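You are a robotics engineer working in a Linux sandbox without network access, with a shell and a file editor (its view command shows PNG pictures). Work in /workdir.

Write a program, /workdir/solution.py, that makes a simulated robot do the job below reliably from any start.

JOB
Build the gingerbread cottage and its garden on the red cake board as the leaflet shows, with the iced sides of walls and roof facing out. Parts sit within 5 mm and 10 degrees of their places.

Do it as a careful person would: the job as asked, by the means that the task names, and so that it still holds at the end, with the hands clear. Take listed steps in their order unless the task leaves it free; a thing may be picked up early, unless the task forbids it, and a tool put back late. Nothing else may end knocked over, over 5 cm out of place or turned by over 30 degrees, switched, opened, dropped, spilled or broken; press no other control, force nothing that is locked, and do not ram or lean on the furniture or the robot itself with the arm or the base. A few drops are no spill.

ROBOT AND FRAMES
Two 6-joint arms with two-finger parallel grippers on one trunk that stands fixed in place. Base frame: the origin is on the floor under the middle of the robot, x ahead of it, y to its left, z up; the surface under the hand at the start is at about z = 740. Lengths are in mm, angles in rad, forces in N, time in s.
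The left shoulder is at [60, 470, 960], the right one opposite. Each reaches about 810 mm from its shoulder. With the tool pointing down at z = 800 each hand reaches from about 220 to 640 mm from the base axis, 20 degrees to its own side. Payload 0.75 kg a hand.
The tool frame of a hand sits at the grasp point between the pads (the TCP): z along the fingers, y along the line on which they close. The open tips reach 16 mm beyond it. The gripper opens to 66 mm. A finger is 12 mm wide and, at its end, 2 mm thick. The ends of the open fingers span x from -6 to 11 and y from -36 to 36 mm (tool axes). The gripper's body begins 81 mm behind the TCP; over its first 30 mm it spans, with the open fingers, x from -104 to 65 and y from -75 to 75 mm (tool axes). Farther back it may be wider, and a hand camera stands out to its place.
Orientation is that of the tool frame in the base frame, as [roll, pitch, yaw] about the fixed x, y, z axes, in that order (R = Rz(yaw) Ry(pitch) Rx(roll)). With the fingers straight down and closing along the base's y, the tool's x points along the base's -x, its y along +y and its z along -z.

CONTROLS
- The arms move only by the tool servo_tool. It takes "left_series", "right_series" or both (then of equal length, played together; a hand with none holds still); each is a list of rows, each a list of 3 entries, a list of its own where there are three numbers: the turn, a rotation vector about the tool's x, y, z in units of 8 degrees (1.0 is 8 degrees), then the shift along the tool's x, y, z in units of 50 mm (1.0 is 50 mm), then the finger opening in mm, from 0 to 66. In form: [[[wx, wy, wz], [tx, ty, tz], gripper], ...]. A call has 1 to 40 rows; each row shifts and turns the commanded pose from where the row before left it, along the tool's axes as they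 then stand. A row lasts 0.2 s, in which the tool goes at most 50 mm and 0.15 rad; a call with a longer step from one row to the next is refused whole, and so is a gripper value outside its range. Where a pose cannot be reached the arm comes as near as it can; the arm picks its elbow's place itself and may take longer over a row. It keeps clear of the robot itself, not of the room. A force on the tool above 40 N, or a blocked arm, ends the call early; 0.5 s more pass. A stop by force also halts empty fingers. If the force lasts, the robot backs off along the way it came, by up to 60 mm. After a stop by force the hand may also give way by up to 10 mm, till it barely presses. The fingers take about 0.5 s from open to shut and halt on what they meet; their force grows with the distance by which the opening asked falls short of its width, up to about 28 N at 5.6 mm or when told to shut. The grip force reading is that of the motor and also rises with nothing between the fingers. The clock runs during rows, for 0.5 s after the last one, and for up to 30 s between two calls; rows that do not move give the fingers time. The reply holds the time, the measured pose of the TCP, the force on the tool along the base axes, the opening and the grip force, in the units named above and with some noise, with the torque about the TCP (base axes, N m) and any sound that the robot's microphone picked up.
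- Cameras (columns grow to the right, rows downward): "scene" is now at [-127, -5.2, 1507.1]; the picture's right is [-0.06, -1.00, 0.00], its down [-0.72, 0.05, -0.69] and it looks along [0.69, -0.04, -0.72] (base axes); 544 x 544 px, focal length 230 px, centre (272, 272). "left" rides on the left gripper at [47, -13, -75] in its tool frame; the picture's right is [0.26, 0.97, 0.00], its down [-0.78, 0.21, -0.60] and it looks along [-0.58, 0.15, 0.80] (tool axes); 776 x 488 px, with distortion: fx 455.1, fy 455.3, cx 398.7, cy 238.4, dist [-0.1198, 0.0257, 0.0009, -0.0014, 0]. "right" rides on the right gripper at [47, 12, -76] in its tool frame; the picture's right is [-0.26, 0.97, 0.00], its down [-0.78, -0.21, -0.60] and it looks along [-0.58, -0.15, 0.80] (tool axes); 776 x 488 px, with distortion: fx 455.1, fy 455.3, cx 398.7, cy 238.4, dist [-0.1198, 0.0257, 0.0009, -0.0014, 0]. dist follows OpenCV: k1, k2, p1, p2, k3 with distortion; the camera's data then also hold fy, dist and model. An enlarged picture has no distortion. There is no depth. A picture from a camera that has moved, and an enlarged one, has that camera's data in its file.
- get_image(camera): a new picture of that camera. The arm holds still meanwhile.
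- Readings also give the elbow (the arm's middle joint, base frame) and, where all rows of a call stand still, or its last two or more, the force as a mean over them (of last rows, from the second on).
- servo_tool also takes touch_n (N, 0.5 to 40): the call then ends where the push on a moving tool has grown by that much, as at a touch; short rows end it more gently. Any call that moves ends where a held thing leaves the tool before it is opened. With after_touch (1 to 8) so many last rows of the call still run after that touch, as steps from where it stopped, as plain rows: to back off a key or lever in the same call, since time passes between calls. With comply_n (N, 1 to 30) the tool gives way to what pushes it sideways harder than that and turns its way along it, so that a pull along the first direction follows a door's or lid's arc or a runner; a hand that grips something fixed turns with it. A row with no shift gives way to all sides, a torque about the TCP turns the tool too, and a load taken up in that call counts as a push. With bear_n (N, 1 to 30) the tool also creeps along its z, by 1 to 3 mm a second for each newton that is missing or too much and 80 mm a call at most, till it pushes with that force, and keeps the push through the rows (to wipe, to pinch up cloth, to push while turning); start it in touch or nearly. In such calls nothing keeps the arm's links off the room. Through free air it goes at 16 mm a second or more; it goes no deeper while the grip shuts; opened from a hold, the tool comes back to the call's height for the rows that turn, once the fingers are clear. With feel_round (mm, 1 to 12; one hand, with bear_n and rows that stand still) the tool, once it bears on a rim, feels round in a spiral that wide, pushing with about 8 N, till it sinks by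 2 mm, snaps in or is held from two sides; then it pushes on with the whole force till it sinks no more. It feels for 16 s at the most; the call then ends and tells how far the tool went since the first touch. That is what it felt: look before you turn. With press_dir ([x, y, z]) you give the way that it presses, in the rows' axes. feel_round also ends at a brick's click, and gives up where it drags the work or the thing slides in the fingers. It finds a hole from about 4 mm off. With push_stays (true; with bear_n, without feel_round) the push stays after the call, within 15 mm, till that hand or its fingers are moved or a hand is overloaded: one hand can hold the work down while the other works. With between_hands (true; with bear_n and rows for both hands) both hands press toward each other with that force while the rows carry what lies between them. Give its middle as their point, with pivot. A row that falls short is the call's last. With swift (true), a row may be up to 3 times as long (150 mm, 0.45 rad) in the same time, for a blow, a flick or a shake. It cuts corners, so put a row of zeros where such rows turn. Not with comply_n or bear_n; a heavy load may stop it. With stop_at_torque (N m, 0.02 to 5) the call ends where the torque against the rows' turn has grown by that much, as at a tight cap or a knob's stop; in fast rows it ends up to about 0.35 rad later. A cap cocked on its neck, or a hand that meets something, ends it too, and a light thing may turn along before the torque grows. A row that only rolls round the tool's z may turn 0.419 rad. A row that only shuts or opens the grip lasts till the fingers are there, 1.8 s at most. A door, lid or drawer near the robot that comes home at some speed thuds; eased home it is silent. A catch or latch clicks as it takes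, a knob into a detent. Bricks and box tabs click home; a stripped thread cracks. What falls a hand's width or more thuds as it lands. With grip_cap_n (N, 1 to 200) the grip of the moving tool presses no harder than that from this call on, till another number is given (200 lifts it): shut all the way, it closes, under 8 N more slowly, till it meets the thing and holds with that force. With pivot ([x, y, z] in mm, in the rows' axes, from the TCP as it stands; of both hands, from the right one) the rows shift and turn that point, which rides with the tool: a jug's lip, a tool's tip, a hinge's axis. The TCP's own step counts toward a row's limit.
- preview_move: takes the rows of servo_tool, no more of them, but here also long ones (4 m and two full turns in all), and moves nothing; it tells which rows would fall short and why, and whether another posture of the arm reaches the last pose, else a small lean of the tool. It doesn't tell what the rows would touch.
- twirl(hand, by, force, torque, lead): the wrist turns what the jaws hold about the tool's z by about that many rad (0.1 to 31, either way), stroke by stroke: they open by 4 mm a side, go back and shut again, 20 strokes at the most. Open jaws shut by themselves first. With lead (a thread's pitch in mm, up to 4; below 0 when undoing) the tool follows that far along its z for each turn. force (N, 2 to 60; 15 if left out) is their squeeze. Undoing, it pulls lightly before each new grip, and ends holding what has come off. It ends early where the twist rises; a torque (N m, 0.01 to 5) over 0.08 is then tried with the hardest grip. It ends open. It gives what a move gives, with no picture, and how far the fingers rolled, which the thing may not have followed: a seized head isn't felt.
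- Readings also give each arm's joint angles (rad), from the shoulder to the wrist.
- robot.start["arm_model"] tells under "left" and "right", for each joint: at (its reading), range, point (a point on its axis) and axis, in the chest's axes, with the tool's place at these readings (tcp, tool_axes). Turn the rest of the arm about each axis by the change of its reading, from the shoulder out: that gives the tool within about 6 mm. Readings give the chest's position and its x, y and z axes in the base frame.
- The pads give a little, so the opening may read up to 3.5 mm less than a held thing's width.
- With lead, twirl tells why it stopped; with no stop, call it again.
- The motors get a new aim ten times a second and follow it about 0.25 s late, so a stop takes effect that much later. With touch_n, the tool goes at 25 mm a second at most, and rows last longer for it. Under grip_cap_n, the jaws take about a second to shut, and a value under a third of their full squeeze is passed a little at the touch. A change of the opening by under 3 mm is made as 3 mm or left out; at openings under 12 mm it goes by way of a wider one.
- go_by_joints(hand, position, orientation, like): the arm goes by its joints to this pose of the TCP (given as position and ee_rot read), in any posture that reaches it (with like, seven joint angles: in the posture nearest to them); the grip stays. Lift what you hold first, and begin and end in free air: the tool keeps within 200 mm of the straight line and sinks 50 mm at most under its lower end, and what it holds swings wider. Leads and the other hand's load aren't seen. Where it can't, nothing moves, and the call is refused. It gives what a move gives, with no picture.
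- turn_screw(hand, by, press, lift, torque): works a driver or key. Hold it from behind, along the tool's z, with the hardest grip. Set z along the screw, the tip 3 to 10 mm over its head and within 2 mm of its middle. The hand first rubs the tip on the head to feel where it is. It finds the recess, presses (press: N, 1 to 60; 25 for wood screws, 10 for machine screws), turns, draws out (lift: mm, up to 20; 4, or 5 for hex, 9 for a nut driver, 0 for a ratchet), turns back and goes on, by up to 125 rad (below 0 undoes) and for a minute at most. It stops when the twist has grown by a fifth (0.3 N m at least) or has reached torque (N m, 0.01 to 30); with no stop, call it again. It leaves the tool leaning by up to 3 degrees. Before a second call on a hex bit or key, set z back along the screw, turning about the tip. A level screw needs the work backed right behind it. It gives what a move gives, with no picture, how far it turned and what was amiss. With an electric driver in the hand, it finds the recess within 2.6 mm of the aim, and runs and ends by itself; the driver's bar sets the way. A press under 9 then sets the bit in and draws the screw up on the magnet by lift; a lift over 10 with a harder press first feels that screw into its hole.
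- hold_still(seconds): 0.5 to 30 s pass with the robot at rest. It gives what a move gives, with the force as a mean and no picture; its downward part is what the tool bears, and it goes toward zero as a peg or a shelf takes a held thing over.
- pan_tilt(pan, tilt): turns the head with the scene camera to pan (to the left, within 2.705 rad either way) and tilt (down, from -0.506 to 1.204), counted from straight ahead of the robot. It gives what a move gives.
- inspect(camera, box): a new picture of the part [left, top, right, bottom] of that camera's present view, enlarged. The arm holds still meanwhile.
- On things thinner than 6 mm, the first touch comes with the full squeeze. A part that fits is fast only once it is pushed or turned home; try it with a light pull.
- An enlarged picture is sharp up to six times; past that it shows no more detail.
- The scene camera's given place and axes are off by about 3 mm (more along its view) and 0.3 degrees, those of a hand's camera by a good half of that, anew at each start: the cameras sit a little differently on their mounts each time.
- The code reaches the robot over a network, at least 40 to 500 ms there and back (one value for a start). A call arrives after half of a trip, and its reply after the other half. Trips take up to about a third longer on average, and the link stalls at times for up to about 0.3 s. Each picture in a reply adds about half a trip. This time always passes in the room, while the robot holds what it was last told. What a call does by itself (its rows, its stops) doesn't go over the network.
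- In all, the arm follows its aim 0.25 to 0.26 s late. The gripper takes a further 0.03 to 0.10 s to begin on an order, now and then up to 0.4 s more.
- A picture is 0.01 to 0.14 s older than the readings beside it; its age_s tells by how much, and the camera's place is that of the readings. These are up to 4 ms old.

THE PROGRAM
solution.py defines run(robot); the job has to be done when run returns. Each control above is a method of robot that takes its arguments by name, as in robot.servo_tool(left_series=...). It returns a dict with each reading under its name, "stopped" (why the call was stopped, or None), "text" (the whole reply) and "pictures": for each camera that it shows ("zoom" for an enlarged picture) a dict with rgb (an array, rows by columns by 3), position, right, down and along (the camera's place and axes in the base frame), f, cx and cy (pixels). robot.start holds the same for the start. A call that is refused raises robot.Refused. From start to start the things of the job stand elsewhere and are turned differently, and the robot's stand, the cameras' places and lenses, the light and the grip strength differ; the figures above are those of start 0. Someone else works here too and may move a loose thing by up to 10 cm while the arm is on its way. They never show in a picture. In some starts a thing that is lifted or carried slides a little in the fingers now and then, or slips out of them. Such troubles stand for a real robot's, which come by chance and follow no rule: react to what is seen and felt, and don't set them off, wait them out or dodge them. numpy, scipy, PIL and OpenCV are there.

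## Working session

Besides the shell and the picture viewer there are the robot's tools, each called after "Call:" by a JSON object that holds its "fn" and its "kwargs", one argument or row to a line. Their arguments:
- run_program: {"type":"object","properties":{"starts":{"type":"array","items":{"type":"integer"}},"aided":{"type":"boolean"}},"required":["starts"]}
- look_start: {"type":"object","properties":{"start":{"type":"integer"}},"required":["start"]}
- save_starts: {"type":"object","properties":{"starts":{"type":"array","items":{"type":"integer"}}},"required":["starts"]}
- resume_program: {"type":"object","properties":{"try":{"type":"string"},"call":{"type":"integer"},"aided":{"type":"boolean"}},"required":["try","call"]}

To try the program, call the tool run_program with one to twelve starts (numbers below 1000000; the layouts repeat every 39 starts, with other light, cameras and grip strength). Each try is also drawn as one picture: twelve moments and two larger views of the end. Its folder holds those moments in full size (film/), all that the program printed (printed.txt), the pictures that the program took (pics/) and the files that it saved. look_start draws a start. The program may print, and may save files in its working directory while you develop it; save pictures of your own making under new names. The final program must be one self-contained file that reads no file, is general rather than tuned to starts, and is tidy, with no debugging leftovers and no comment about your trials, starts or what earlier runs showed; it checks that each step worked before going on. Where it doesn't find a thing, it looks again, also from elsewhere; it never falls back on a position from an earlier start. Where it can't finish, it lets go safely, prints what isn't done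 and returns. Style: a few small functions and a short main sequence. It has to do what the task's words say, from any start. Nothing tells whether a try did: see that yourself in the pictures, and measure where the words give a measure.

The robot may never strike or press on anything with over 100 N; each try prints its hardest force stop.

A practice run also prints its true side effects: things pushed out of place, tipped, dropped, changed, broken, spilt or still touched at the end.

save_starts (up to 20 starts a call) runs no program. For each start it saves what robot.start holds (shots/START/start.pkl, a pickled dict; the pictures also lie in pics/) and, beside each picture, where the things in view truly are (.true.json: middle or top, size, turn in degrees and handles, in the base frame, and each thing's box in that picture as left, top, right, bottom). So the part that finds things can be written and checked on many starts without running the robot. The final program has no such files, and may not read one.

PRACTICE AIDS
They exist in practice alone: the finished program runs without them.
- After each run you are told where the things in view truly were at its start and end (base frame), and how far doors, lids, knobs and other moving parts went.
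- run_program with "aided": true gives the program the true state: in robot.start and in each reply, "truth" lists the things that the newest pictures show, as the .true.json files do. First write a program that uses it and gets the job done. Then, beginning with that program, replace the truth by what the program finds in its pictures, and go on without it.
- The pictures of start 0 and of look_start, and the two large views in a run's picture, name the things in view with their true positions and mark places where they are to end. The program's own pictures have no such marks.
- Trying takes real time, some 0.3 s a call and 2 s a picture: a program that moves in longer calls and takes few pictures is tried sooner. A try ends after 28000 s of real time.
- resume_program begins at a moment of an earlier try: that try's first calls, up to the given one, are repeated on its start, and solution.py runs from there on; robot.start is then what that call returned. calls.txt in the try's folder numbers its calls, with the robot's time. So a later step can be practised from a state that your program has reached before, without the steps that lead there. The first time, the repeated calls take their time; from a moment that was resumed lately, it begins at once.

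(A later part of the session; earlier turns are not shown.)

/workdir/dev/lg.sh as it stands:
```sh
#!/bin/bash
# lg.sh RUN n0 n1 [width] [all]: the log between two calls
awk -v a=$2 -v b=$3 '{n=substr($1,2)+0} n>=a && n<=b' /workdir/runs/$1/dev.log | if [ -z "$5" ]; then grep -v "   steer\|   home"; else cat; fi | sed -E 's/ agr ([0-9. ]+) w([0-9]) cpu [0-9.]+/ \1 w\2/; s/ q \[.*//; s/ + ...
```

```bash
cd /workdir; dev/lg.sh 025_start142 1490 1800 170 | grep -v "travel" | head -150
```

```text
1491 fit yellow gumdrop sup 0.79 0.57 0.85 0.88 w1 moved [6.5 5.8 -2.1 -0.5 4.6 -1.6] left [0.6 0.2 -0.2 -0. 0. 0.1] right [1.3 0.5 -0.3 0.3 -0.3 -0.1] est-true [14.9 -29
1492 fit yellow gumdrop sup 0.00 0.57 w1 moved [0.2 0.1 -0. 0. -0. 0.1] est-true [15.1 -294.5 -10.9] tilt 0
1495 fit board sup 0.93 0.93 w1 moved [-0.1 0.2 -0. -0. 0. 0.1] 
1495 plate board at [503.4 -115.6] off home [-30.1 17.9 -0. -0. 0. 1.3]
1496 fit rack sup 0.87 0.93 w1 moved [0.4 0.8 -0. 0. 0. 0.1] 
1496 plate rack at [522.4 153.5] off home [-0.8 2.1 -0. 0. 0.1 0.4]
1497 fit tray sup 0.88 0.93 w1 moved [1.2 0.2 0. -0. -0. 0.2] 
1497 plate tray at [524.9 -423.7] off home [0.5 0. 0. -0. -0. 0.2]
1498 fit yellow gumdrop sup 0.91 0.75 w1 moved [0.8 -1.5 0. 0.8 0.9 0.1] est-true [17.4 -296.1 -10.8] tilt 0
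1498 misfit h 7.9 max 15.8 aside 370.9
1498 plan yellow gumdrop right cost 1.2 pad [0. -0. 11.5] w 17.5 cpu 1.7
1498 pick_up yellow gumdrop
1501 fit yellow gumdrop sup 0.90 0.83 0.77 w1 moved [-1.1 0.5 0.6 -1.4 0.9 -3.8] right [0. -4.9 -2.1 -1.1 -0.1 -0.2] est-true [16.3 -295.6 -10.2] tilt 0
1507 fit yellow gumdrop sup 0.94 0.83 0.76 w1 moved [0.2 0. 0.2 -0.9 1.7 -2.8] right [-0.2 0.1 0.4 0.1 0. -0.1] est-true [16.5 -295.6 -10. ] tilt 0
1512 fit yellow gumdrop sup 0.95 0.81 0.75 w1 moved [0.1 0.1 -0. -2.1 1.2 -0.5] right [-0.5 0.1 0.2 -0.1 0. -0.1] est-true [16.5 -295.5 -10. ] tilt 0
1515 fit yellow gumdrop sup 0.94 0.81 0.74 w1 moved [-0. -0. 0. -0.7 1.4 -0.4] right [0.2 0.1 -0.2 -0. -0.1 -0. ] est-true [16.5 -295.5 -10. ] tilt 0
1517 shut right 15.6
1520 fit yellow gumdrop sup 0.91 0.84 0.80 w1 moved [-0.1 1.2 1.4 0.3 0.5 -0.2] right [-0.2 0.1 0.1 -0.1 0. -0.1] right.pinch [-1.7 -0.2 -0.2 -0.2 -0.5 0.3] est-true [14.
1520 plan yellow gumdrop right cost 0.4 pad [0.9 -1. 12.5] w 17.5 cpu 0.0
1520 ease_in yellow gumdrop right site
1525 fit yellow gumdrop sup 0.77 0.75 0.80 0.77 w1 moved [1.5 -0.6 3.4 -0.3 -5.5 -1.3] left [5.3 6.3 -1.5 1. -0.1 1.8] right [1.4 -0.8 0.5 -0.3 0.3 0.1] right.pinch [2. -
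1533 fit yellow gumdrop sup 0.77 0.73 0.79 0.84 w1 moved [-0.3 -0.1 -0.2 0.2 -1.5 -0.4] left [-0.4 -0.2 0.2 0.1 -0.2 0.1] right [-0.2 -0.2 -0.2 0.4 0.1 -0.1] right.pinch 
1533 misfit h 18.2 max 18.6 aside 0.4
1538 fit yellow gumdrop sup 0.81 0.68 0.79 0.85 w1 moved [-0.2 0.1 0.5 0.2 -1.1 -0.2] left [-0.3 0.1 0.3 0. -0. 0. ] right [-0.1 -0.1 -0. 0.1 -0. -0. ] right.pinch [0.2 0
1538 misfit h 12.0 max 12.2 aside 0.9
1542 fit yellow gumdrop sup 0.79 0.69 0.78 0.85 w1 moved [0.2 -0.3 -0.3 -0.1 -0.4 -0. ] left [-0. 0.1 -0.1 -0. 0. 0. ] right [0.2 -0.2 0. 0. 0.1 0.1] right.pinch [-0.1 0.
1542 misfit h 10.3 max 10.6 aside 2.4
1546 fit yellow gumdrop sup 0.81 0.67 0.78 0.85 w1 moved [0. 0.4 0.5 0. -0.5 -0. ] left [0. 0. -0. -0. -0. 0.] right [0.1 0.3 0. 0. -0. 0.1] right.pinch [0.1 0. -0.4 0.1 
1546 misfit h 10.3 max 10.7 aside 0.2
1546 misfit h 10.3 max 10.7 aside 0.2
1550 fit yellow gumdrop sup 0.85 0.70 0.78 0.88 w1 moved [-0.1 -0.1 -0.1 -0. -0.4 -0.2] left [-0.3 -0.1 0.2 0. -0. 0. ] right [0.1 -0. 0.2 0.1 0. -0.1] right.pinch [-0.3 
1550 misfit h 7.2 max 7.3 aside 0.9
1557 fit yellow gumdrop sup 0.86 0.76 0.79 0.84 w1 moved [-0.1 -0.3 0.3 -0.1 -0.2 -0.2] left [-0.2 -0.1 -0.1 -0. 0. -0.1] right [-0.2 -0.3 -0.1 -0.1 -0. -0.1] right.pinch
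1557 misfit h 18.6 max 18.8 aside 0.3
1563 fit yellow gumdrop sup 0.87 0.76 0.79 0.85 w1 moved [-0.2 0.5 -0.2 -0.1 -0.4 -0.1] left [0. 0. -0. 0. -0. 0.] right [-0.2 0.4 -0.1 0.1 0. 0.1] right.pinch [-0. -0. -
1563 misfit h 13.3 max 13.4 aside 0.0
1563 misfit h 13.3 max 13.4 aside 0.0
1567 fit yellow gumdrop sup 0.86 0.76 0.78 0.88 w1 moved [0.1 -0.3 -0.3 -0.2 -0.2 -0.1] left [-0.1 0. 0.1 -0. -0. -0. ] right [0.1 -0.2 -0. -0.1 -0. 0. ] right.pinch [-0.
1567 misfit h 7.3 max 7.5 aside 2.3
1574 fit yellow gumdrop sup 0.87 0.77 0.79 0.85 w1 moved [-0.1 -0.1 0.6 -0.1 -0. -0.1] left [0.1 -0.3 -0. -0. -0.1 -0. ] right [0.1 -0.2 0. -0. 0. -0.1] right.pinch [0.2 
1574 misfit h 19.2 max 19.3 aside 0.7
1581 fit yellow gumdrop sup 0.90 0.75 0.79 0.86 w1 moved [0.1 0.3 -0.3 -0. 0. -0.3] left [0.3 0.3 -0. 0. 0. 0. ] right [0. 0.3 -0.1 0. 0.1 0.1] right.pinch [-0.1 -0. 0.2 
1581 misfit h 12.4 max 12.5 aside 0.5
1581 misfit h 12.4 max 12.5 aside 0.5
1585 fit yellow gumdrop sup 0.87 0.75 0.77 0.87 w1 moved [-0.2 -0.4 -0.2 -0.2 -0.3 -0.2] left [-0.3 -0.1 0. 0. -0.1 -0.1] right [-0.3 -0.3 0.3 -0.1 -0. -0.1] right.pinch 
1585 misfit h 7.2 max 7.4 aside 2.2
1587 SETBACK ease_in the yellow gumdrop has caught on its way in
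1587 SETBACK the yellow gumdrop has caught on its way in
1591 fit board sup 0.85 0.80 0.82 0.74 w1 moved [0. 0. 0. -0. 0. 0.] left [0.1 -4.2 1.6 -0.2 0. 1. ] right [0.7 -0.3 0.2 0.1 0.3 0.1] 
1591 in hand yellow gumdrop True pinch [0.5 0.6 -2.1 -0.5 2.3 -1.3] cpu 9.2 est-true [-5.5 68.9 29.3] tilt 0 gingerbread fence
1591 plan yellow gumdrop right cost 0.5 pad [-1.9 1.2 6.8] w 17.5 STOPOVER [414.9 -514.4 752. ] [-0. 0. 1.] cpu 21.2
1592 ease_in yellow gumdrop right site
1595 fit yellow gumdrop sup 0.86 0.84 0.87 w1 moved [-3.8 2.2 -3.7 -2.6 -2.1 -2.5] right [-2.8 2.2 -0.1 -0.8 0.6 0.5] right.pinch [-1.2 -0.8 3.4 -1.5 -3.5 2.1] est-true [
1600 fit yellow gumdrop sup 0.85 0.79 0.85 w1 moved [-0.2 0.2 -0.8 -1.2 -0.2 -0.8] right [-0.1 0.2 -0.5 -0.2 0.1 -0.1] right.pinch [-0.1 -0.1 0.3 0.2 -0.9 0.9] est-true [
1600 misfit h 9.8 max 10.0 aside 0.3
1603 fit yellow gumdrop sup 0.84 0.80 0.84 w1 moved [0.2 -0.3 -0.1 -0.5 -0.1 -0.2] right [0.2 -0.3 -0.1 -0.1 -0.1 0.1] right.pinch [0. -0. -0. 0.2 -0.2 0.4] est-true [12.
1603 misfit h 7.8 max 8.1 aside 2.8
1603 misfit h 7.8 max 8.1 aside 2.8
1606 fit yellow gumdrop sup 0.83 0.77 0.85 w1 moved [-0.2 0.3 0.3 -0.5 0.2 -0.5] right [-0.2 0.2 0.4 0. 0.1 -0.2] right.pinch [0. 0. 0.1 0.2 -0.3 0.5] est-true [11.7 -299
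1606 misfit h 5.8 max 5.9 aside 1.2
1606 let_go right
1610 fit yellow gumdrop sup 0.83 0.83 0.84 w1 moved [1.7 1.6 0.7 -2.7 5.8 0.6] right [-0. -0.1 0.2 0.1 -0.1 0. ] est-true [13.4 -297.4 -1.4] tilt 0
1611 fit yellow gumdrop sup 0.78 0.83 w1 moved [0. 0. -0. -1.7 -1. -0.1] est-true [13.4 -297.4 -1.4] tilt 0
1611 misfit h 6.6 max 7.3 aside 366.5
1611 plan yellow gumdrop right cost 0.5 pad [0. 0. 11.5] w 17.5 cpu 6.2
1611 pick_up yellow gumdrop
1614 fit yellow gumdrop sup 0.83 0.82 0.89 w1 moved [1. -0.2 -0.3 0.1 -2.8 2.6] right [-0. -0.9 -1.2 0.1 0.7 -0.3] est-true [14.4 -297.6 -1.7] tilt 0
1621 fit yellow gumdrop sup 0.76 0.78 0.89 w1 moved [0.2 -0.9 -0.1 1.2 -0.1 0.8] right [0.6 -0.4 -0.8 0.1 -0.1 0.3] est-true [14.6 -298.5 -1.8] tilt 0
1626 fit yellow gumdrop sup 0.64 0.72 0.88 w1 moved [-0.1 -0.2 0. 0.2 -0.2 0.2] right [-0. 0.2 0.1 0.1 -0. 0.1] est-true [14.6 -298.6 -1.8] tilt 0
1627 shut right 15.6
1630 fit yellow gumdrop sup 0.70 0.81 0.89 w1 moved [-0.6 -1.1 -0.6 0.7 -0.2 -0.3] right [-0. -0. 0.3 -0. 0.2 -0.3] right.pinch [1.2 -0. 1. -0.1 -0.8 0. ] est-true [15.6 
1630 plan yellow gumdrop right cost 0.2 pad [0.6 -1. 12.5] w 17.5 cpu 0.1
1630 ease_in yellow gumdrop right site
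1635 fit yellow gumdrop sup 0.73 0.87 0.84 0.83 w1 moved [0.6 0.2 0.7 -1.4 -2.6 0.5] left [6.4 -0. 2.1 -1.3 0.3 -0.3] right [0.2 0.9 1.1 -0. -0. -0.6] right.pinch [-0.7 -
1643 fit yellow gumdrop sup 0.72 0.88 0.83 0.83 w1 moved [0.2 0.2 -0.3 -0.1 -1.7 0.6] left [-0.1 0.7 0.1 -0. 0.1 -0. ] right [0.2 0.1 -0.3 -0.1 -0.3 0.4] right.pinch [0.2
1643 misfit h 18.3 max 18.7 aside 1.6
1648 fit yellow gumdrop sup 0.63 0.87 0.81 0.81 w1 moved [-0.1 -0.2 -0.4 -0.5 -0.7 0.2] left [-0. 0.1 0.1 0. 0. -0. ] right [-0.1 -0.1 -0. -0.1 -0.1 0.1] right.pinch [-0.
1648 misfit h 10.4 max 10.5 aside 0.6
1648 misfit h 10.4 max 10.5 aside 0.6
1652 fit yellow gumdrop sup 0.58 0.82 0.82 0.77 w1 moved [0.1 -0.5 -0.7 -0.2 -0.1 0.2] left [-0.3 -0.2 -0.2 -0. -0.1 0. ] right [-0.1 -0. 0.2 0. -0.1 0.2] right.pinch [-0
1652 misfit h 3.9 max 4.0 aside 0.2
1656 fit yellow gumdrop sup 0.60 0.84 0.81 0.78 w1 moved [-0.3 0.1 1.9 -0.1 -0.3 -0.1] left [0.2 -0.1 0.2 -0. -0.2 -0. ] right [-0.1 -0.1 0.2 0.1 -0. -0. ] right.pinch [0
1656 misfit h 4.9 max 5.0 aside 2.5
1662 fit yellow gumdrop sup 0.67 0.86 0.81 0.83 w1 moved [0.2 0.2 0.2 -0.4 -0.8 0. ] left [0.1 -0.1 0.1 0. 0. -0. ] right [0.3 0.1 -0.3 -0.1 -0.1 -0.1] right.pinch [0.2 -
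1662 misfit h 17.8 max 18.0 aside 1.1
1667 fit yellow gumdrop sup 0.65 0.86 0.80 0.80 w1 moved [-0.1 0.1 0.1 -0.6 -0.3 0.1] left [-0.1 -0.2 0. 0. 0.1 0. ] right [-0.1 0.1 0.1 0. 0. 0. ] right.pinch [-0. 0.1 0
1667 misfit h 12.5 max 12.6 aside 1.0
1674 fit yellow gumdrop sup 0.60 0.85 0.79 0.79 w1 moved [-0.1 -0.1 -0. -0.3 -0.1 0.2] left [0.1 -0. -0.2 -0. -0. -0. ] right [-0. -0.2 -0.1 -0.1 0. -0. ] right.pinch [0.
1674 misfit h 9.1 max 9.4 aside 2.0
1678 fit yellow gumdrop sup 0.56 0.81 0.79 0.80 w1 moved [0. -0.3 -0.6 -0.6 -0.1 0.1] left [-0.2 0.3 0.2 0. 0.1 -0. ] right [-0.1 -0.1 -0.2 -0. 0. 0. ] right.pinch [-0.3 
1678 misfit h 9.0 max 9.3 aside 0.6
1678 misfit h 9.0 max 9.3 aside 0.6
1682 fit yellow gumdrop sup 0.58 0.82 0.79 0.77 w1 moved [-0.3 -0.5 -0.6 -0.7 -0.5 0.3] left [-0.2 -0.2 0. 0. 0. 0.1] right [-0.5 -0.1 0.4 0. 0. 0.1] right.pinch [-0.6 0.
1682 misfit h 4.0 max 4.1 aside 1.3
1686 fit yellow gumdrop sup 0.69 0.82 0.78 0.78 w1 moved [0.8 -0.1 0.2 -0.7 -0.7 0.3] left [0.2 0.4 0.2 0. -0. -0. ] right [0.5 0.3 0.3 0.1 -0.2 -0.1] right.pinch [-0.5 -
1686 misfit h 3.3 max 3.4 aside 2.0
1690 fit yellow gumdrop sup 0.59 0.81 0.79 0.80 w1 moved [-0. 0.1 1. -0.5 -0.4 0.1] left [-0. -0.2 -0.2 0. -0.1 -0. ] right [0. -0.1 0.1 0. 0. -0. ] right.pinch [0.3 0. -
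1690 misfit h 3.8 max 4.0 aside 2.1
1697 fit yellow gumdrop sup 0.68 0.82 0.79 0.83 w1 moved [-0.3 0.7 1.2 -0.9 -1.1 0.2] left [0.1 0. 0.2 -0. 0.1 0. ] right [0. 0.1 -0.4 -0.1 0. 0. ] right.pinch [1. -0.1 -
1697 misfit h 19.0 max 19.3 aside 0.9
1703 fit yellow gumdrop sup 0.65 0.82 0.78 0.82 w1 moved [-0.1 -0.1 0.4 -1. -0.6 0.1] left [-0.2 -0.2 -0.2 0. 0.1 0.1] right [0.1 -0.1 0.2 -0.1 -0. 0. ] right.pinch [0.1 
1703 misfit h 13.0 max 13.2 aside 0.6
1703 misfit h 13.0 max 13.2 aside 0.6
1707 fit yellow gumdrop sup 0.72 0.78 0.78 0.81 w1 moved [-0.2 -0.3 0.2 -1.2 -1.1 -0.1] left [-0.3 0.2 0.3 -0. 0. 0. ] right [-0.1 -0.2 0.4 0.1 0.1 -0.1] right.pinch [-0.
1707 misfit h 5.5 max 5.8 aside 1.8
1709 SETBACK ease_in the yellow gumdrop has caught on its way in
1709 SETBACK the yellow gumdrop has caught on its way in
1713 fit board sup 0.80 0.75 0.71 0.73 w1 moved [0. 0. 0. -0. -0. 0.] left [-4. -1.3 1.8 -0.6 -0.9 0.4] right [-0. 0.4 -0.3 -0.1 0. -0. ] 
1713 in hand yellow gumdrop True pinch [0.4 0.2 -0.2 1.9 0.9 0.6] cpu 9.2 est-true [-39.2 -55. 38.3] tilt 0 gumdrop
1713 plan yellow gumdrop right cost 0.5 pad [-0.9 -0.1 10.4] w 17.5 cpu 0.1
1714 ease_in yellow gumdrop right site
1720 fit yellow gumdrop sup 0.84 0.72 0.86 0.83 w1 moved [-0.7 -1.5 -1.3 -0.7 3.1 2.9] left [7.3 -8.9 5.8 -2.1 -1.1 3.6] right [-0.1 -1.6 -0.4 0. 0.2 -0.3] right.pinch [-
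1725 fit yellow gumdrop sup 0.86 0.75 0.84 0.85 w1 moved [0.3 -0.3 -0.7 -1. -0.7 0.8] left [0.1 -0.1 0.3 -0.1 0.1 0.1] right [0. -0.3 -0.4 0.2 0.1 0. ] right.pinch [0.2 0
1725 misfit h 16.9 max 17.1 aside 0.6
1730 fit yellow gumdrop sup 0.84 0.76 0.83 0.86 w1 moved [0.3 0.2 0.4 -0.7 -0.5 0.6] left [-0. -0. 0.3 0. -0. 0.1] right [0.2 0.1 0.2 -0.1 -0. 0.2] right.pinch [0.1 -0. -
1730 misfit h 12.6 max 12.9 aside 0.4
1730 misfit h 12.6 max 12.9 aside 0.4
1734 fit yellow gumdrop sup 0.81 0.75 0.79 0.88 w1 moved [-0.2 0.5 -0.3 0.3 0.3 0.2] left [-0.1 -0.2 -0.1 0.1 -0.1 -0. ] right [0. 0.1 -0. 0.1 0. -0.2] right.pinch [-0.4 
1734 misfit h 3.9 max 4.0 aside 2.3
1738 fit yellow gumdrop sup 0.85 0.73 0.79 0.85 w1 moved [0.3 0.4 0.6 0.8 -0. 0.1] left [0.3 -0.1 0.1 -0. 0. 0. ] right [0.4 0.2 0.2 -0. -0. 0.1] right.pinch [-0. -0.2 -0
1738 misfit h 4.0 max 4.2 aside 3.1
1742 fit yellow gumdrop sup 0.85 0.74 0.78 0.84 w1 moved [-0.6 -0.1 1.3 0.2 -0.6 -0. ] left [0.2 -0.2 -0.2 -0. 0. 0. ] right [-0.3 -0.3 0. -0.1 0.1 -0. ] right.pinch [-0.
1742 misfit h 3.7 max 4.0 aside 3.5
1751 fit yellow gumdrop sup 0.83 0.76 0.84 0.86 w1 moved [0.2 0.1 -0.4 1.3 -1.5 1. ] left [-0.2 0. 0.2 0. -0. -0. ] right [0.2 0.1 -0.2 0. -0. -0.1] right.pinch [-0.1 0. 
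1751 misfit h 16.3 max 16.8 aside 1.0
1755 fit yellow gumdrop sup 0.82 0.75 0.81 0.87 w1 moved [-0.2 -0.2 0. 0.8 -0.9 0.4] left [-0.1 -0.1 -0.2 -0. -0. 0. ] right [-0.2 -0.2 -0. -0.1 0. -0. ] right.pinch [0. 
1755 misfit h 13.0 max 13.6 aside 0.4
1755 misfit h 13.0 max 13.6 aside 0.4
1759 fit yellow gumdrop sup 0.79 0.75 0.81 0.82 w1 moved [-0.1 0.3 -0.5 0.5 -1.2 0.3] left [-0.3 -0. -0.1 0. -0. -0. ] right [0.2 0.3 0.1 0. -0. -0.1] right.pinch [-0.4 0
1759 misfit h 3.0 max 3.2 aside 0.6
1763 fit yellow gumdrop sup 0.69 0.72 0.81 0.78 w1 moved [0.6 0.2 0.4 -0.4 -0.1 0.9] left [0.1 0. 0. 0. -0. 0. ] right [0.8 0.1 0. 0.1 0.3 0.2] right.pinch [-0.1 -0. -0.4
1763 misfit h 2.1 max 2.1 aside 4.5
1772 fit yellow gumdrop sup 0.71 0.74 0.83 0.81 w1 moved [-0.2 -0.5 1.2 0.7 -0.4 1.6] left [0.2 -0.1 -0. -0. -0. -0. ] right [-0.3 -0.2 0.1 -0.1 -0.1 -0.2] right.pinch [0
1772 misfit h 17.7 max 17.8 aside 1.2
1778 fit yellow gumdrop sup 0.74 0.74 0.83 0.83 w1 moved [-0.3 0. 0.4 0.7 -0.4 1. ] left [-0.1 0. -0.2 0. 0. -0. ] right [-0.3 0.1 0.1 -0. -0.1 0. ] right.pinch [0.1 0.1 
1778 misfit h 13.8 max 14.0 aside 0.8
1782 fit yellow gumdrop sup 0.73 0.74 0.81 0.81 w1 moved [-0. -0.2 0.3 0.2 -0.4 0.9] left [0. -0. 0.1 -0. 0. 0. ] right [-0.1 -0. -0.3 -0. -0. -0. ] right.pinch [0.2 0.2 
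1782 misfit h 7.7 max 7.9 aside 0.7
1782 misfit h 7.7 max 7.9 aside 0.7
1786 fit yellow gumdrop sup 0.73 0.74 0.81 0.78 w1 moved [0.3 0. 0.1 0.1 0.4 0.7] left [-0.1 0. 0. 0. -0. 0. ] right [0.3 -0. 0.2 0. -0. 0. ] right.pinch [-0. -0.1 0.1 -0
1786 misfit h 3.8 max 3.9 aside 2.2
1790 fit yellow gumdrop sup 0.66 0.75 0.81 0.75 w1 moved [-0.4 0.3 -0.4 -0. 0.9 0.8] left [-0. -0.1 -0. -0. -0. 0. ] right [-0.2 0. 0.2 0.1 0.4 0.1] right.pinch [-0.3 -0.
1790 misfit h 2.5 max 2.6 aside 4.3
1792 SETBACK ease_in the yellow gumdrop has caught on its way in
1792 SETBACK the yellow gumdrop has caught on its way in
1796 fit board sup 0.81 0.70 0.84 0.73 w1 moved [0. 0. 0. -0. 0. 0.] left [0.9 -0.4 0.4 -0.4 -0. 0.1] right [0.3 -0.4 -0.1 -0.3 -0.4 -0.1] 
1796 in hand yellow gumdrop True pinch [-3.9 1. 5. 34.4 147.4 15.6] cpu 9.3 est-true [-5.7 65.5 23.9] tilt 0 gingerbread fence
1796 plan yellow gumdrop right cost 0.5 pad [1.5 -0.3 7.3] w 17.5 STOPOVER [409.5 -505.7 760.9] [0.5 -0.9 -0. ] cpu 20.4
1797 ease_in yellow gumdrop right site
```

```bash
cd /workdir; dev/lg.sh 025_start139 1485 1520 170; echo; dev/lg.sh 025_start145 1145 1180 170; echo;  dev/lg.sh 025_start152 25 80 170 | grep -v fit;  grep -n "identify yellow" runs/025_start152/dev.log | cut -c1-200
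```

```text
1485 fit yellow gumdrop sup 0.97 0.90 0.76 0.79 w1 moved [-0.1 0. -0. 2. -5.9 0.3] left [-0.3 -0.4 0.1 0.1 0. 0. ] right [-0.2 0. 0.9 0. 0. -0.3] est-true [-4.1 -69. -8. 
1486 fit yellow gumdrop sup 0.90 0.91 w1 moved [0.2 -0.1 0. 0.1 -0. 0.1] est-true [-3.9 -69. -8. ] tilt 0
1486 misfit h -0.2 max 0.7 aside 0.8
1486 ===== 17 yellow gumdrop 74s [-0.4 -0.8 -0.1 2.2 -5.7 1.6]
1487 fit yellow gumdrop sup 0.00 0.89 w1 moved [0.1 0.1 0. 0. -0. -0. ] est-true [84. -183. -25.6] tilt 0
1488 travel left to [300. 470. 1010.] z [-0. -0. -10.] left [0.9 -1.2 0. -0.4 -0.2 0.9]
1489 travel right to [300. -470. 1010.] z [-0. -0. -10.] left [3. 4.7 -2. 1.4 -1.3 0.5]
1490 fit board sup 0.92 0.92 w1 moved [0.4 0.3 0. -0. -0. 0.1] 
1490 plate board at [447.6 -78.7] off home [-36.2 8.1 0. -0. 0. -1.2]
1491 fit rack sup 0.89 0.93 w1 moved [-0.1 0.3 0. 0. -0. 0.1] 
1491 plate rack at [473.9 199.2] off home [-1.3 0.7 -0. 0. 0. 0.6]
1492 fit tray sup 0.89 0.93 w1 moved [-0.2 -0. 0. 0. -0. -0. ] 
1492 plate tray at [483.3 -381.1] off home [-0.5 0.1 0. -0. -0. 0. ]
1493 fit yellow gumdrop sup 0.92 0.89 w1 moved [0.4 0.1 0. -0.3 0.6 -0. ] est-true [84.3 -183. -25.6] tilt 0
1493 misfit h 0.1 max 0.5 aside 378.7
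1493 plan yellow gumdrop right cost 0.6 pad [0. 0. 11.5] w 17.5 cpu 3.4
1493 pick_up yellow gumdrop
1494 travel right to [614.1 -370.2 830.9] z [-0. 0. -10.] left [-1.3 -0.2 5.6 -0.2 0.8 -0.1]
1496 fit yellow gumdrop sup 0.00 0.77 0.69 w1 moved [0. -0.1 0. -0. -0. -0.1] right [0.2 -4. -0.5 -0.2 -0.3 0. ] est-true [84.3 -183.1 -25.6] tilt 0
1497 SETBACK pick_up the yellow gumdrop is not where it was thought to be
1497 SETBACK the yellow gumdrop is not where it was thought to be
1498 travel right to [300. -470. 1010.] z [-0. -0. -10.] left [-0.6 -2.1 -1.8 0.4 -1.1 0.7]
1499 fit board sup 0.90 0.92 w1 moved [0.4 0.2 0. -0. 0. -0. ] 
1499 plate board at [448. -78.5] off home [-35.8 8.3 0. -0. 0. -1.2]
1500 fit rack sup 0.87 0.92 w1 moved [0. 0.3 0. 0. 0. -0.2] 
1500 plate rack at [473.9 199.5] off home [-1.3 1. 0. 0. 0.1 0.5]
1501 fit tray sup 0.88 0.87 w1 moved [-0.3 -0.2 0. -0. -0. 0.1] 
1501 plate tray at [483.3 -381.1] off home [-0.6 0.1 0. -0. -0. 0.1]
1503 travel right to [546.8 -576.3 922.5] z [8. 6. -3.] left [3.7 14.5 3. 1.7 0. 2.2]
1505 fit board sup 0.77 0.85 0.81 w1 moved [0. 0. 0. -0. 0. 0.] right [3.4 -3.7 4.4 0.5 -1.3 0.5] 
1505 identify yellow gumdrop True at [610.2 -298.9 762.1] tilt 1 on tray cpu 7.2 est-true [79.2 -111.9 -25.9] tilt 0 tree cookie
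1505 misfit h 0.0 max 0.1 aside 329.0
1505 plan yellow gumdrop right cost 0.7 pad [0. 0. 11.5] w 17.5 cpu 3.1
1505 pick_up yellow gumdrop
1507 travel right to [585.7 -279. 822.8] z [4. -3. -9.] left [1.6 -7.3 -1.7 -0.1 -0.1 0.3]
1509 fit yellow gumdrop sup 0.96 0.87 0.84 w1 moved [-0.3 -0.1 -0. -0.8 -1.1 0.4] right [-2.2 4.9 0.9 0.6 -0.1 0.8] est-true [78.8 -112. -25.9] tilt 0
1513 fit yellow gumdrop sup 0.92 0.88 0.82 w1 moved [-0.1 -0. -0. -0.7 -0.7 0.2] right [-0.7 -0.1 -0.2 0.1 0.1 -0.1] est-true [78.7 -112.1 -25.9] tilt 0
1518 fit yellow gumdrop sup 0.89 0.84 0.81 w1 moved [-0. -0.1 -0.2 -0.2 -0.8 0. ] right [-0.5 0.1 -0.1 0. 0. 0.1] est-true [78.7 -112.2 -26.1] tilt 0
1519 shut right 15.4

1145 fit tree sup 0.83 0.84 w1 moved [-0.1 -0.3 -0. -0.2 -0.3 -0.1] est-true [-1.7 -0.7 -0.3] tilt 0
1146 fit tree sup 0.85 0.88 w1 moved [-0.1 -0. -0. 0. 0. -0.2] est-true [-0.7 -0.6 -0.7] tilt 0
1147 fit tree sup 0.88 0.86 w1 moved [0.3 0.3 -0. -0.1 -0. -0.2] est-true [-2.5 -0.9 -0.1] tilt 0
1148 fit lollipop sup 0.92 0.86 w1 moved [0. -0.2 0. 0.4 -0.5 -0.3] est-true [-1.9 -1.3 -0.2] tilt 0
1149 fit lollipop sup 0.93 0.92 w1 moved [0.2 1. 0. -2.4 -0.2 0.8] est-true [-2. -0.1 0.1] tilt 0
1150 fit fence sup 0.96 0.84 w1 moved [-0.2 -0.4 -0. 0.2 0.4 0.1] est-true [-0.1 -0.5 -0.5] tilt 0
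1151 fit fence sup 0.96 0.89 w1 moved [0.3 0.3 -0. -0.1 -0. 0.1] est-true [-2.1 -0. 0.2] tilt 0
1152 fit purple gumdrop sup 0.90 0.89 w1 moved [0.1 0.2 -0. -0.1 -0.4 -0.2] est-true [-2.6 61. -0.1] tilt 0
1153 fit purple gumdrop sup 0.90 0.91 w1 moved [0. -0.2 0. 0. -0.3 0.2] est-true [-2.2 -0.4 0.2] tilt 0
1153 misfit h -0.7 max -0.7 aside 1.5
1153 misfit h -0.4 max -0.4 aside 1.9
1153 misfit h -0.2 max -0.0 aside 0.5
1153 misfit h 0.1 max 0.4 aside 0.6
1154 fit yellow gumdrop sup 0.92 0.88 w1 moved [-0.9 0.4 -0. -1.5 -1.2 -0. ] est-true [13.4 -294. -20. ] tilt 0
1154 misfit h 1.0 max 1.6 aside 423.9
1154 plan yellow gumdrop right cost 0.6 pad [-0. 0. 11.5] w 17.5 cpu 5.4
1154 pick_up yellow gumdrop
1155 travel right to [397.5 -367.3 831. ] z [1. -1. -10.] left [-1.9 -2.3 4.4 -0. 0.1 0. ]
1157 fit yellow gumdrop sup 0.00 0.73 0.78 w1 moved [0. -0.1 -0. 0. 0. 0. ] right [0.2 -2.5 -2.9 0.2 -0.6 0.4] est-true [13.4 -294. -20. ] tilt 0
1158 SETBACK pick_up the yellow gumdrop is not where it was thought to be
1158 SETBACK the yellow gumdrop is not where it was thought to be
1159 travel right to [300. -470. 1010.] z [-0. -0. -10.] left [2.7 -0.7 -3.4 -0.4 0.3 -0.3]
1160 fit board sup 0.98 0.94 w1 moved [0.1 0.1 -0. -0. 0. -0. ] 
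1160 plate board at [432.8 14.1] off home [0. -0.4 -0. -0. 0. 0.1]
1161 fit rack sup 0.92 0.94 w1 moved [0.1 0.8 -0. 0. 0. 0.1] 
1161 plate rack at [423.7 300.4] off home [-0.1 0.9 -0. 0. 0.1 0.1]
1162 fit tray sup 0.93 0.90 w1 moved [-0.1 0.1 0. -0. -0. -0.1] 
1162 plate tray at [423.5 -275.3] off home [0.9 0.1 0. -0. -0. -0.1]
1164 travel right to [551.1 -500.2 921.6] z [-0. 8. -6.] left [-0.9 1.8 -0.7 0.1 0.1 -0.3]
1166 fit board sup 0.73 0.85 0.76 w1 moved [0. 0. 0. 0. -0. -0.] right [-4.6 -3.9 4.5 0.9 -1.1 0.7] 
1166 identify yellow gumdrop False at [401.1 -373.9 763. ] tilt 6 on tray cpu 3.7 est-true [13.1 -293.9 -20. ] tilt 0 lollipop
1167 travel right to [300. -470. 1010.] z [-0. -0. -10.] left [4.2 -2.3 4.3 0.1 -0.2 -1.1]
1169 travel right to [451.6 -484.2 933.1] z [2. 1. -10.] left [-4.8 4.5 1. -0.3 0.2 0.7]
1171 fit board sup 0.80 0.86 0.85 w1 moved [0. 0. 0. 0. -0. -0.] right [4.3 1.7 5.2 0.7 -0.8 -1. ] 
1171 identify yellow gumdrop True at [450.2 -325.8 762.2] tilt 1 on tray cpu 7.6 est-true [-70.8 -232.8 -25.8] tilt 0 tree cookie
1171 misfit h 0.0 max 0.2 aside 389.4
1171 plan yellow gumdrop right cost 0.6 pad [0. 0. 11.5] w 17.5 cpu 5.9
1171 pick_up yellow gumdrop
1173 travel right to [469.5 -324.2 827.8] z [-2. -0. -10.] left [3.2 -3.8 0. 0.2 -0.2 0.1]
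1175 fit yellow gumdrop sup 0.95 0.88 0.92 w1 moved [0.3 -0.1 -0.1 -0.7 -0.6 0.2] right [-2.4 2.4 -4. -0.4 -0.2 0.3] est-true [-70.5 -232.9 -25.9] tilt 0
1180 fit yellow gumdrop sup 0.96 0.87 0.90 w1 moved [-0.3 -0.2 -0. -0.8 -0.9 0.2] right [-0.1 -0.1 -0.1 -0. -0.1 -0.1] est-true [-70.7 -233. -25.9] tilt 0

27 travel right to [640.3 -415.8 955.1] z [5. 7. -5.] left [-3.4 -1.5 -1.9 -0.5 -0. 0.1]
29 identify lollipop False at [0. 0. 31.5] tilt 0 on None cpu 9.6 est-true [-301. -186. -753.5] tilt 0 gingerbread side wall
30 travel right to [544.1 -404.5 994. ] z [2. 6. -8.] left [2.4 -4.9 -5.7 0.4 0.4 -0.7]
32 identify lollipop True at [404.5 -296.7 761.1] tilt 76 on tray cpu 4.8 est-true [-0.5 0.3 2.1] tilt 81 lollipop
33 travel right to [300. -470. 1010.] z [-0. -0. -10.] left [1.5 0.3 6.6 -0.2 -1.2 -0.5]
35 travel right to [644.9 -366.4 1056.6] z [4. 7. -6.] left [-2.9 3.1 -4.3 -0.5 0.3 0.8]
37 identify lollipop False at [0. 0. 31.5] tilt 0 on None cpu 5.1 est-true [-301. -186. -753.5] tilt 0 gingerbread side wall
38 travel right to [503.8 -548.1 880.6] z [3. 7. -6.] left [2.8 1.4 -2.4 0.5 -0. -0.3]
40 identify lollipop True at [440.8 -451.2 760.9] tilt 77 on tray cpu 4.6 est-true [-1.2 0.8 1.9] tilt 81 lollipop
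43 travel right to [300. -470. 1010.] z [-0. -0. -10.] left [0.6 -3.4 2.9 0. -0.7 -1.2]
45 travel right to [375.4 -438.6 960.1] z [-3. 0. -9.] left [-2.3 0.3 0.8 -0.4 0.1 0.6]
47 identify purple gumdrop True at [333.5 -273.2 762.6] tilt 4 on tray cpu 6.9 est-true [-0.5 0.8 0.6] tilt 0 gumdrop
48 travel right to [300. -470. 1010.] z [-0. -0. -10.] left [2. 1.7 0.6 0.2 0.2 0.7]
50 travel right to [400.3 -443.6 905.5] z [-3. 8. -6.] left [-2.6 1.7 0.4 -0.3 -0.3 0.1]
52 identify purple gumdrop True at [298.8 -398.9 762.9] tilt 7 on tray cpu 6.7 est-true [-66.2 26.1 -7.1] tilt 0 gingerbread fence
53 travel right to [300. -470. 1010.] z [-0. -0. -10.] left [2.4 -2. 1.9 0.2 -0.1 -1.6]
55 travel right to [626.3 -526.6 857.9] z [3. 7. -7.] left [-3.2 6.2 -5.3 -0.2 0.8 1. ]
57 identify yellow gumdrop True at [553.8 -380.4 762.2] tilt 1 on tray cpu 9.2 est-true [58.8 -5.4 -25.8] tilt 0 tree cookie
58 travel right to [300. -470. 1010.] z [-0. -0. -10.] left [3.2 -1.5 3.2 0.2 -0.8 -1. ]
60 travel right to [357.1 -601.9 934.2] z [7. 6. -2.] left [1.1 5.2 0.2 0. -0.8 0.9]
64 travel right to [300. -470. 1010.] z [-0. -0. -10.] left [-0.2 -3.5 -0.5 -0.3 -0.5 -1.7]
65 travel left to [398.2 334.9 954. ] z [-3. -1. -9.] left [-2.6 0.8 0.1 1.2 -0. 0.4]
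69 travel left to [300. 470. 1010.] z [-0. -0. -10.] left [4. -2. 0.2 -0.9 -0. -1.2]
70 travel right to [370.2 -317.6 978.4] z [-4. 7. -6.] left [1. -1.9 0.2 -0.4 -0.5 0.1]
73 SETBACK the yellow gumdrop is not to be found
74 travel right to [300. -470. 1010.] z [-0. -0. -10.] left [1.5 4.8 -0.7 1. 0.4 0.9]
75 plate board at [434.5 -84.2] off home [-0. 0. -0. 0. 0. 0.]
76 plan side wall right cost 1.7 pad [9.4 0. 52.2] w 6.0 cpu 2.7
76 pick_up side wall
78 travel right to [301.5 141.5 860.7] z [-0. 5. -9.] left [6.6 -4.7 -5.3 -1.4 -1.1 -0. ]
54:[57 151s] identify yellow gumdrop True at [ 553.8 -380.4  762.2] tilt 1 on tray cpu 9.2 est-true [ 58.8  -5.4 -25.8] tilt 0 tree cookie
993:[1259 2238s] identify yellow gumdrop True at [ 620.8 -432.1  748.5] tilt 91 on table cpu 6.1 est-true [  99.8 -240.1  -39.5] tilt 0 tree cookie
```

```bash
cd /workdir; dev/lg.sh 025_start142 1520 1590 230 all | sed -E 's/ left \[[^]]*\] right \[[^]]*\] right.pinch/ pinch/; s/est-true.*//' | cut -c1-170; dev/lg.sh 025_start142 1796 1900 130 | grep -v "fit \|travel"
```

```text
1520 fit yellow gumdrop sup 0.91 0.84 0.80 w1 moved [-0.1 1.2 1.4 0.3 0.5 -0.2] right [-0.2 0.1 0.1 -0.1 0. -0.1] right.pinch [-1.7 -0.2 -0.2 -0.2 -0.5 0.3] 
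1520 plan yellow gumdrop right cost 0.4 pad [0.9 -1. 12.5] w 17.5 cpu 0.0
1520 ease_in yellow gumdrop right site
1521 travel right to [393.1 -142.6 806.4] z [6. -4. -7.] left [6.3 -7.2 -3.4 -1.3 0.3 -0.4]
1522 travel left to [439.4 -48.8 970.7] z [-3. -9. -4.] left [-7.8 -4.5 1.5 1.2 -0.1 -1. ]
1525 fit yellow gumdrop sup 0.77 0.75 0.80 0.77 w1 moved [1.5 -0.6 3.4 -0.3 -5.5 -1.3] pinch [2. -0.1 -2.2 1.4 4.5 3.7] 
1526 steer right [-6.7 7.7 -17.2 1.6 5.2 0.1] left [-2.3 0.6 1.6 0.1 -0.2 0.2] calls 1
1530 home right left [0.3 -0.1 0.9 -0.3 -1. 0.2] calls 5
1533 fit yellow gumdrop sup 0.77 0.73 0.79 0.84 w1 moved [-0.3 -0.1 -0.2 0.2 -1.5 -0.4] pinch [-0.1 0.1 -0.2 0.3 1.3 0.8] 
1533 misfit h 18.2 max 18.6 aside 0.4
1534 steer right [0.3 0.1 -6.5 0.1 2.5 0. ] left [-0.4 1.2 -1. 0.2 0.2 0.3] calls 1
1535 home right left [-0.5 -0.6 -0. -0.2 0.1 0. ] calls 2
1538 fit yellow gumdrop sup 0.81 0.68 0.79 0.85 w1 moved [-0.2 0.1 0.5 0.2 -1.1 -0.2] pinch [0.2 0.1 -0.5 0.4 0.7 0.7] 
1538 misfit h 12.0 max 12.2 aside 0.9
1539 home right left [1.7 1.5 1.1 0.2 -1.6 0.6] calls 1
1542 fit yellow gumdrop sup 0.79 0.69 0.78 0.85 w1 moved [0.2 -0.3 -0.3 -0.1 -0.4 -0. ] pinch [-0.1 0. 0.3 0.1 0.4 0.2] 
1542 misfit h 10.3 max 10.6 aside 2.4
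1543 home right left [-0. -0.6 0.4 -0.3 -1.3 -0.2] calls 1
1546 fit yellow gumdrop sup 0.81 0.67 0.78 0.85 w1 moved [0. 0.4 0.5 0. -0.5 -0. ] pinch [0.1 0. -0.4 0.1 0.4 0.4] 
1546 misfit h 10.3 max 10.7 aside 0.2
1546 misfit h 10.3 max 10.7 aside 0.2
1547 steer right [0.5 0.2 -11.2 0.3 1.8 0. ] left [-0.3 1. 8.2 -0.4 -0.4 0. ] calls 1
1550 fit yellow gumdrop sup 0.85 0.70 0.78 0.88 w1 moved [-0.1 -0.1 -0.1 -0. -0.4 -0.2] pinch [-0.3 0.1 0.2 0. 0.4 0.2] 
1550 misfit h 7.2 max 7.3 aside 0.9
1552 steer right [-0. -1.3 10. 0.5 0.9 0. ] left [-2. 0.4 -0.4 -0. -0.5 -0.1] calls 1
1554 home right left [-0. 0.4 0.8 -0.3 -0.8 0.5] calls 3
1557 fit yellow gumdrop sup 0.86 0.76 0.79 0.84 w1 moved [-0.1 -0.3 0.3 -0.1 -0.2 -0.2] pinch [0.3 -0. -0.3 0. 0.2 0.2] 
1557 misfit h 18.6 max 18.8 aside 0.3
1558 steer right [0.1 -0.3 -7. 0.4 1. 0. ] left [-0.4 -0.9 2. -0.3 -0. -0.1] calls 1
1560 home right left [0.2 -0.4 2. -0.1 -0. 0.1] calls 3
1563 fit yellow gumdrop sup 0.87 0.76 0.79 0.85 w1 moved [-0.2 0.5 -0.2 -0.1 -0.4 -0.1] pinch [-0. -0. -0. -0. 0.4 0.3] 
1563 misfit h 13.3 max 13.4 aside 0.0
1563 misfit h 13.3 max 13.4 aside 0.0
1564 steer right [0.1 -0.1 -14.3 0.2 0.4 0. ] left [1.6 1.8 8.6 -0. -0.8 0.3] calls 1
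1567 fit yellow gumdrop sup 0.86 0.76 0.78 0.88 w1 moved [0.1 -0.3 -0.3 -0.2 -0.2 -0.1] pinch [-0.1 0. 0.3 -0.1 0.2 0.1] 
1567 misfit h 7.3 max 7.5 aside 2.3
1569 steer right [-2.8 -1.8 10.1 0.2 1.5 0. ] left [-2.8 0.3 -0.1 0.1 0. -0.2] calls 1
1571 home right left [-0.7 0.4 1.2 -0.2 -0.5 0.3] calls 3
1574 fit yellow gumdrop sup 0.87 0.77 0.79 0.85 w1 moved [-0.1 -0.1 0.6 -0.1 -0. -0.1] pinch [0.2 0.1 -0.6 -0. 0.1 0.1] 
1574 misfit h 19.2 max 19.3 aside 0.7
1575 steer right [0.6 -0.6 -7.7 0.3 0.5 0. ] left [0.8 1.6 2.7 0.3 -0.4 0.2] calls 1
1578 home right left [0.4 0.4 1.2 -0. -0.2 0.1] calls 4
1581 fit yellow gumdrop sup 0.90 0.75 0.79 0.86 w1 moved [0.1 0.3 -0.3 -0. 0. -0.3] pinch [-0.1 -0. 0.2 -0.2 0.1 0.3] 
1581 misfit h 12.4 max 12.5 aside 0.5
1581 misfit h 12.4 max 12.5 aside 0.5
1582 steer right [-0. -0.5 -13.4 0. 0.2 0. ] left [1.5 1.7 8.3 0.1 -0.8 0. ] calls 1
1585 fit yellow gumdrop sup 0.87 0.75 0.77 0.87 w1 moved [-0.2 -0.4 -0.2 -0.2 -0.3 -0.2] pinch [-0.2 -0.1 0.5 -0. 0.2 0.2] 
1585 misfit h 7.2 max 7.4 aside 2.2
1587 steer right [-2.5 -1.7 28.4 -0. 1.6 -0. ] left [-2.3 1.3 -0.8 0.3 -0.2 0.1] calls 1
1587 SETBACK ease_in the yellow gumdrop has caught on its way in
1587 SETBACK the yellow gumdrop has caught on its way in
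1588 travel left to [362.2 -65.5 1106.8] z [0. -8. -6.] left [1.2 1.3 -9.2 0.7 0.5 -0.3]
1796 in hand yellow gumdrop True pinch [-3.9 1. 5. 34.4 147.4 15.6] cpu 9.3 est-true [-5.7 65.5 23.9] tilt 0 gingerbread fence
1796 plan yellow gumdrop right cost 0.5 pad [1.5 -0.3 7.3] w 17.5 STOPOVER [409.5 -505.7 760.9] [0.5 -0.9 -0. ] cpu 20.4
1797 ease_in yellow gumdrop right site
1817 let_go right
1826 plate board at [504.2 -115.2] off home [-29.3 18.4 -0. -0. 0. 1.2]
1827 plate rack at [522.4 153.5] off home [-0.7 2.1 -0. 0. 0.1 0.4]
1828 plate tray at [524.4 -423.8] off home [0.1 -0.1 0. -0. -0. 0.1]
1829 plan yellow gumdrop right cost 0.9 pad [0. 0. 11.5] w 17.5 cpu 2.0
1830 pick_up yellow gumdrop
1846 shut right 15.4
1849 plan yellow gumdrop right cost 0.4 pad [-0.1 -0. 11.5] w 17.5 cpu 0.0
1849 ease_in yellow gumdrop right site
1874 let_go right
1880 ===== 18 yellow gumdrop 570s [0.9 0.3 -0.1 -1.3 0.9 3.1]
1883 ----- 4 door 0s [0.3 -0.4 -0.1 -0.7 -1.9 2. ]
1884 ----- 7 chimney 0s [1.6 -0.6 -1.2 0.2 4. -0.3]
1885 ----- 8 tree 0s [-1.1 -0.2 -0.7 0. -0.9 0.1]
1886 ----- 9 tree 0s [-0.6 -0.1 -0.7 -0.1 -0.5 0.2]
1887 ----- 10 tree 0s [-0.3 -1. -1.1 0.2 -0.1 1.2]
1888 ----- 11 lollipop 0s [0.3 -1.8 -0.3 2.8 -0.7 3.9]
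1889 ----- 12 lollipop 0s [-1.4 -0.6 -0.2 -0.5 1.4 3. ]
1890 ----- 13 fence 0s [0.3 -0.4 -0.9 -0.1 -0.3 -0.1]
1891 ----- 14 fence 0s [0.2 0.2 -0. -0.5 -1.9 -2.2]
1892 ----- 15 purple gumdrop 0s [-0.7 0.1 0. -0.3 -2. 4.4]
1893 ----- 16 purple gumdrop 0s [0.1 0.2 -0.3 -0.7 -0. -1.4]
1894 ----- 17 yellow gumdrop 0s [0.1 -0.8 0. 1.8 2. -5.1]
1895 ----- 18 yellow gumdrop 0s [0.8 0.2 -0.1 -1.6 0.7 3. ]
1895 END cpu 524.902510387
```

```bash
cd /workdir; python dev/crop.py 025_start142 p17 45 6 1546 1550 1567 1585 1652 1656 1734 1742 1759 1763 2>&1 | tail -3; cat dev/crop.py | head -20
```

```text
    R=Run(argv[1]);k=int(argv[2]);half=float(argv[3]);ims=[];labs=[]
                     ~~~^^^^^^^^^
ValueError: invalid literal for int() with base 10: 'p17'
# crop.py RUN partindex half cols n... : crops round a part in the views of these fits
import sys;sys.path.insert(0,'/workdir/dev')
argv=sys.argv;sys.argv=argv[:1]
from rec import *
R=Run(argv[1]);k=int(argv[2]);half=float(argv[3]);ims=[];labs=[]
for a in argv[5:]:
    r=R.fit(int(a));set_state(R.B,r['post']);P=R.B.parts[k]
    for v,(c,n) in zip(R.views(r),r['views']):
        u=v.pixels(P.centre);d=apply(inv(v.camera.pose),P.centre)[2];h=half*v.focal/d;S=320
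        M=np.array([[S/2/h,0,S/2-u[0]*S/2/h],[0,S/2/h,S/2-u[1]*S/2/h]])
        ims.append(cv2.warpAffine(v.rgb[...,::-1].copy(),M,(S,S),flags=cv2.INTER_CUBIC));labs.append(f'{n} {c}')
montage(ims,int(argv[4]),'/workdir/tmp/a.png',labs)
```

```bash
cd /workdir; python dev/crop.py 025_start142 18 35 6 1550 1567 1656 1742 1763 1790
```

```text
(no output)
```

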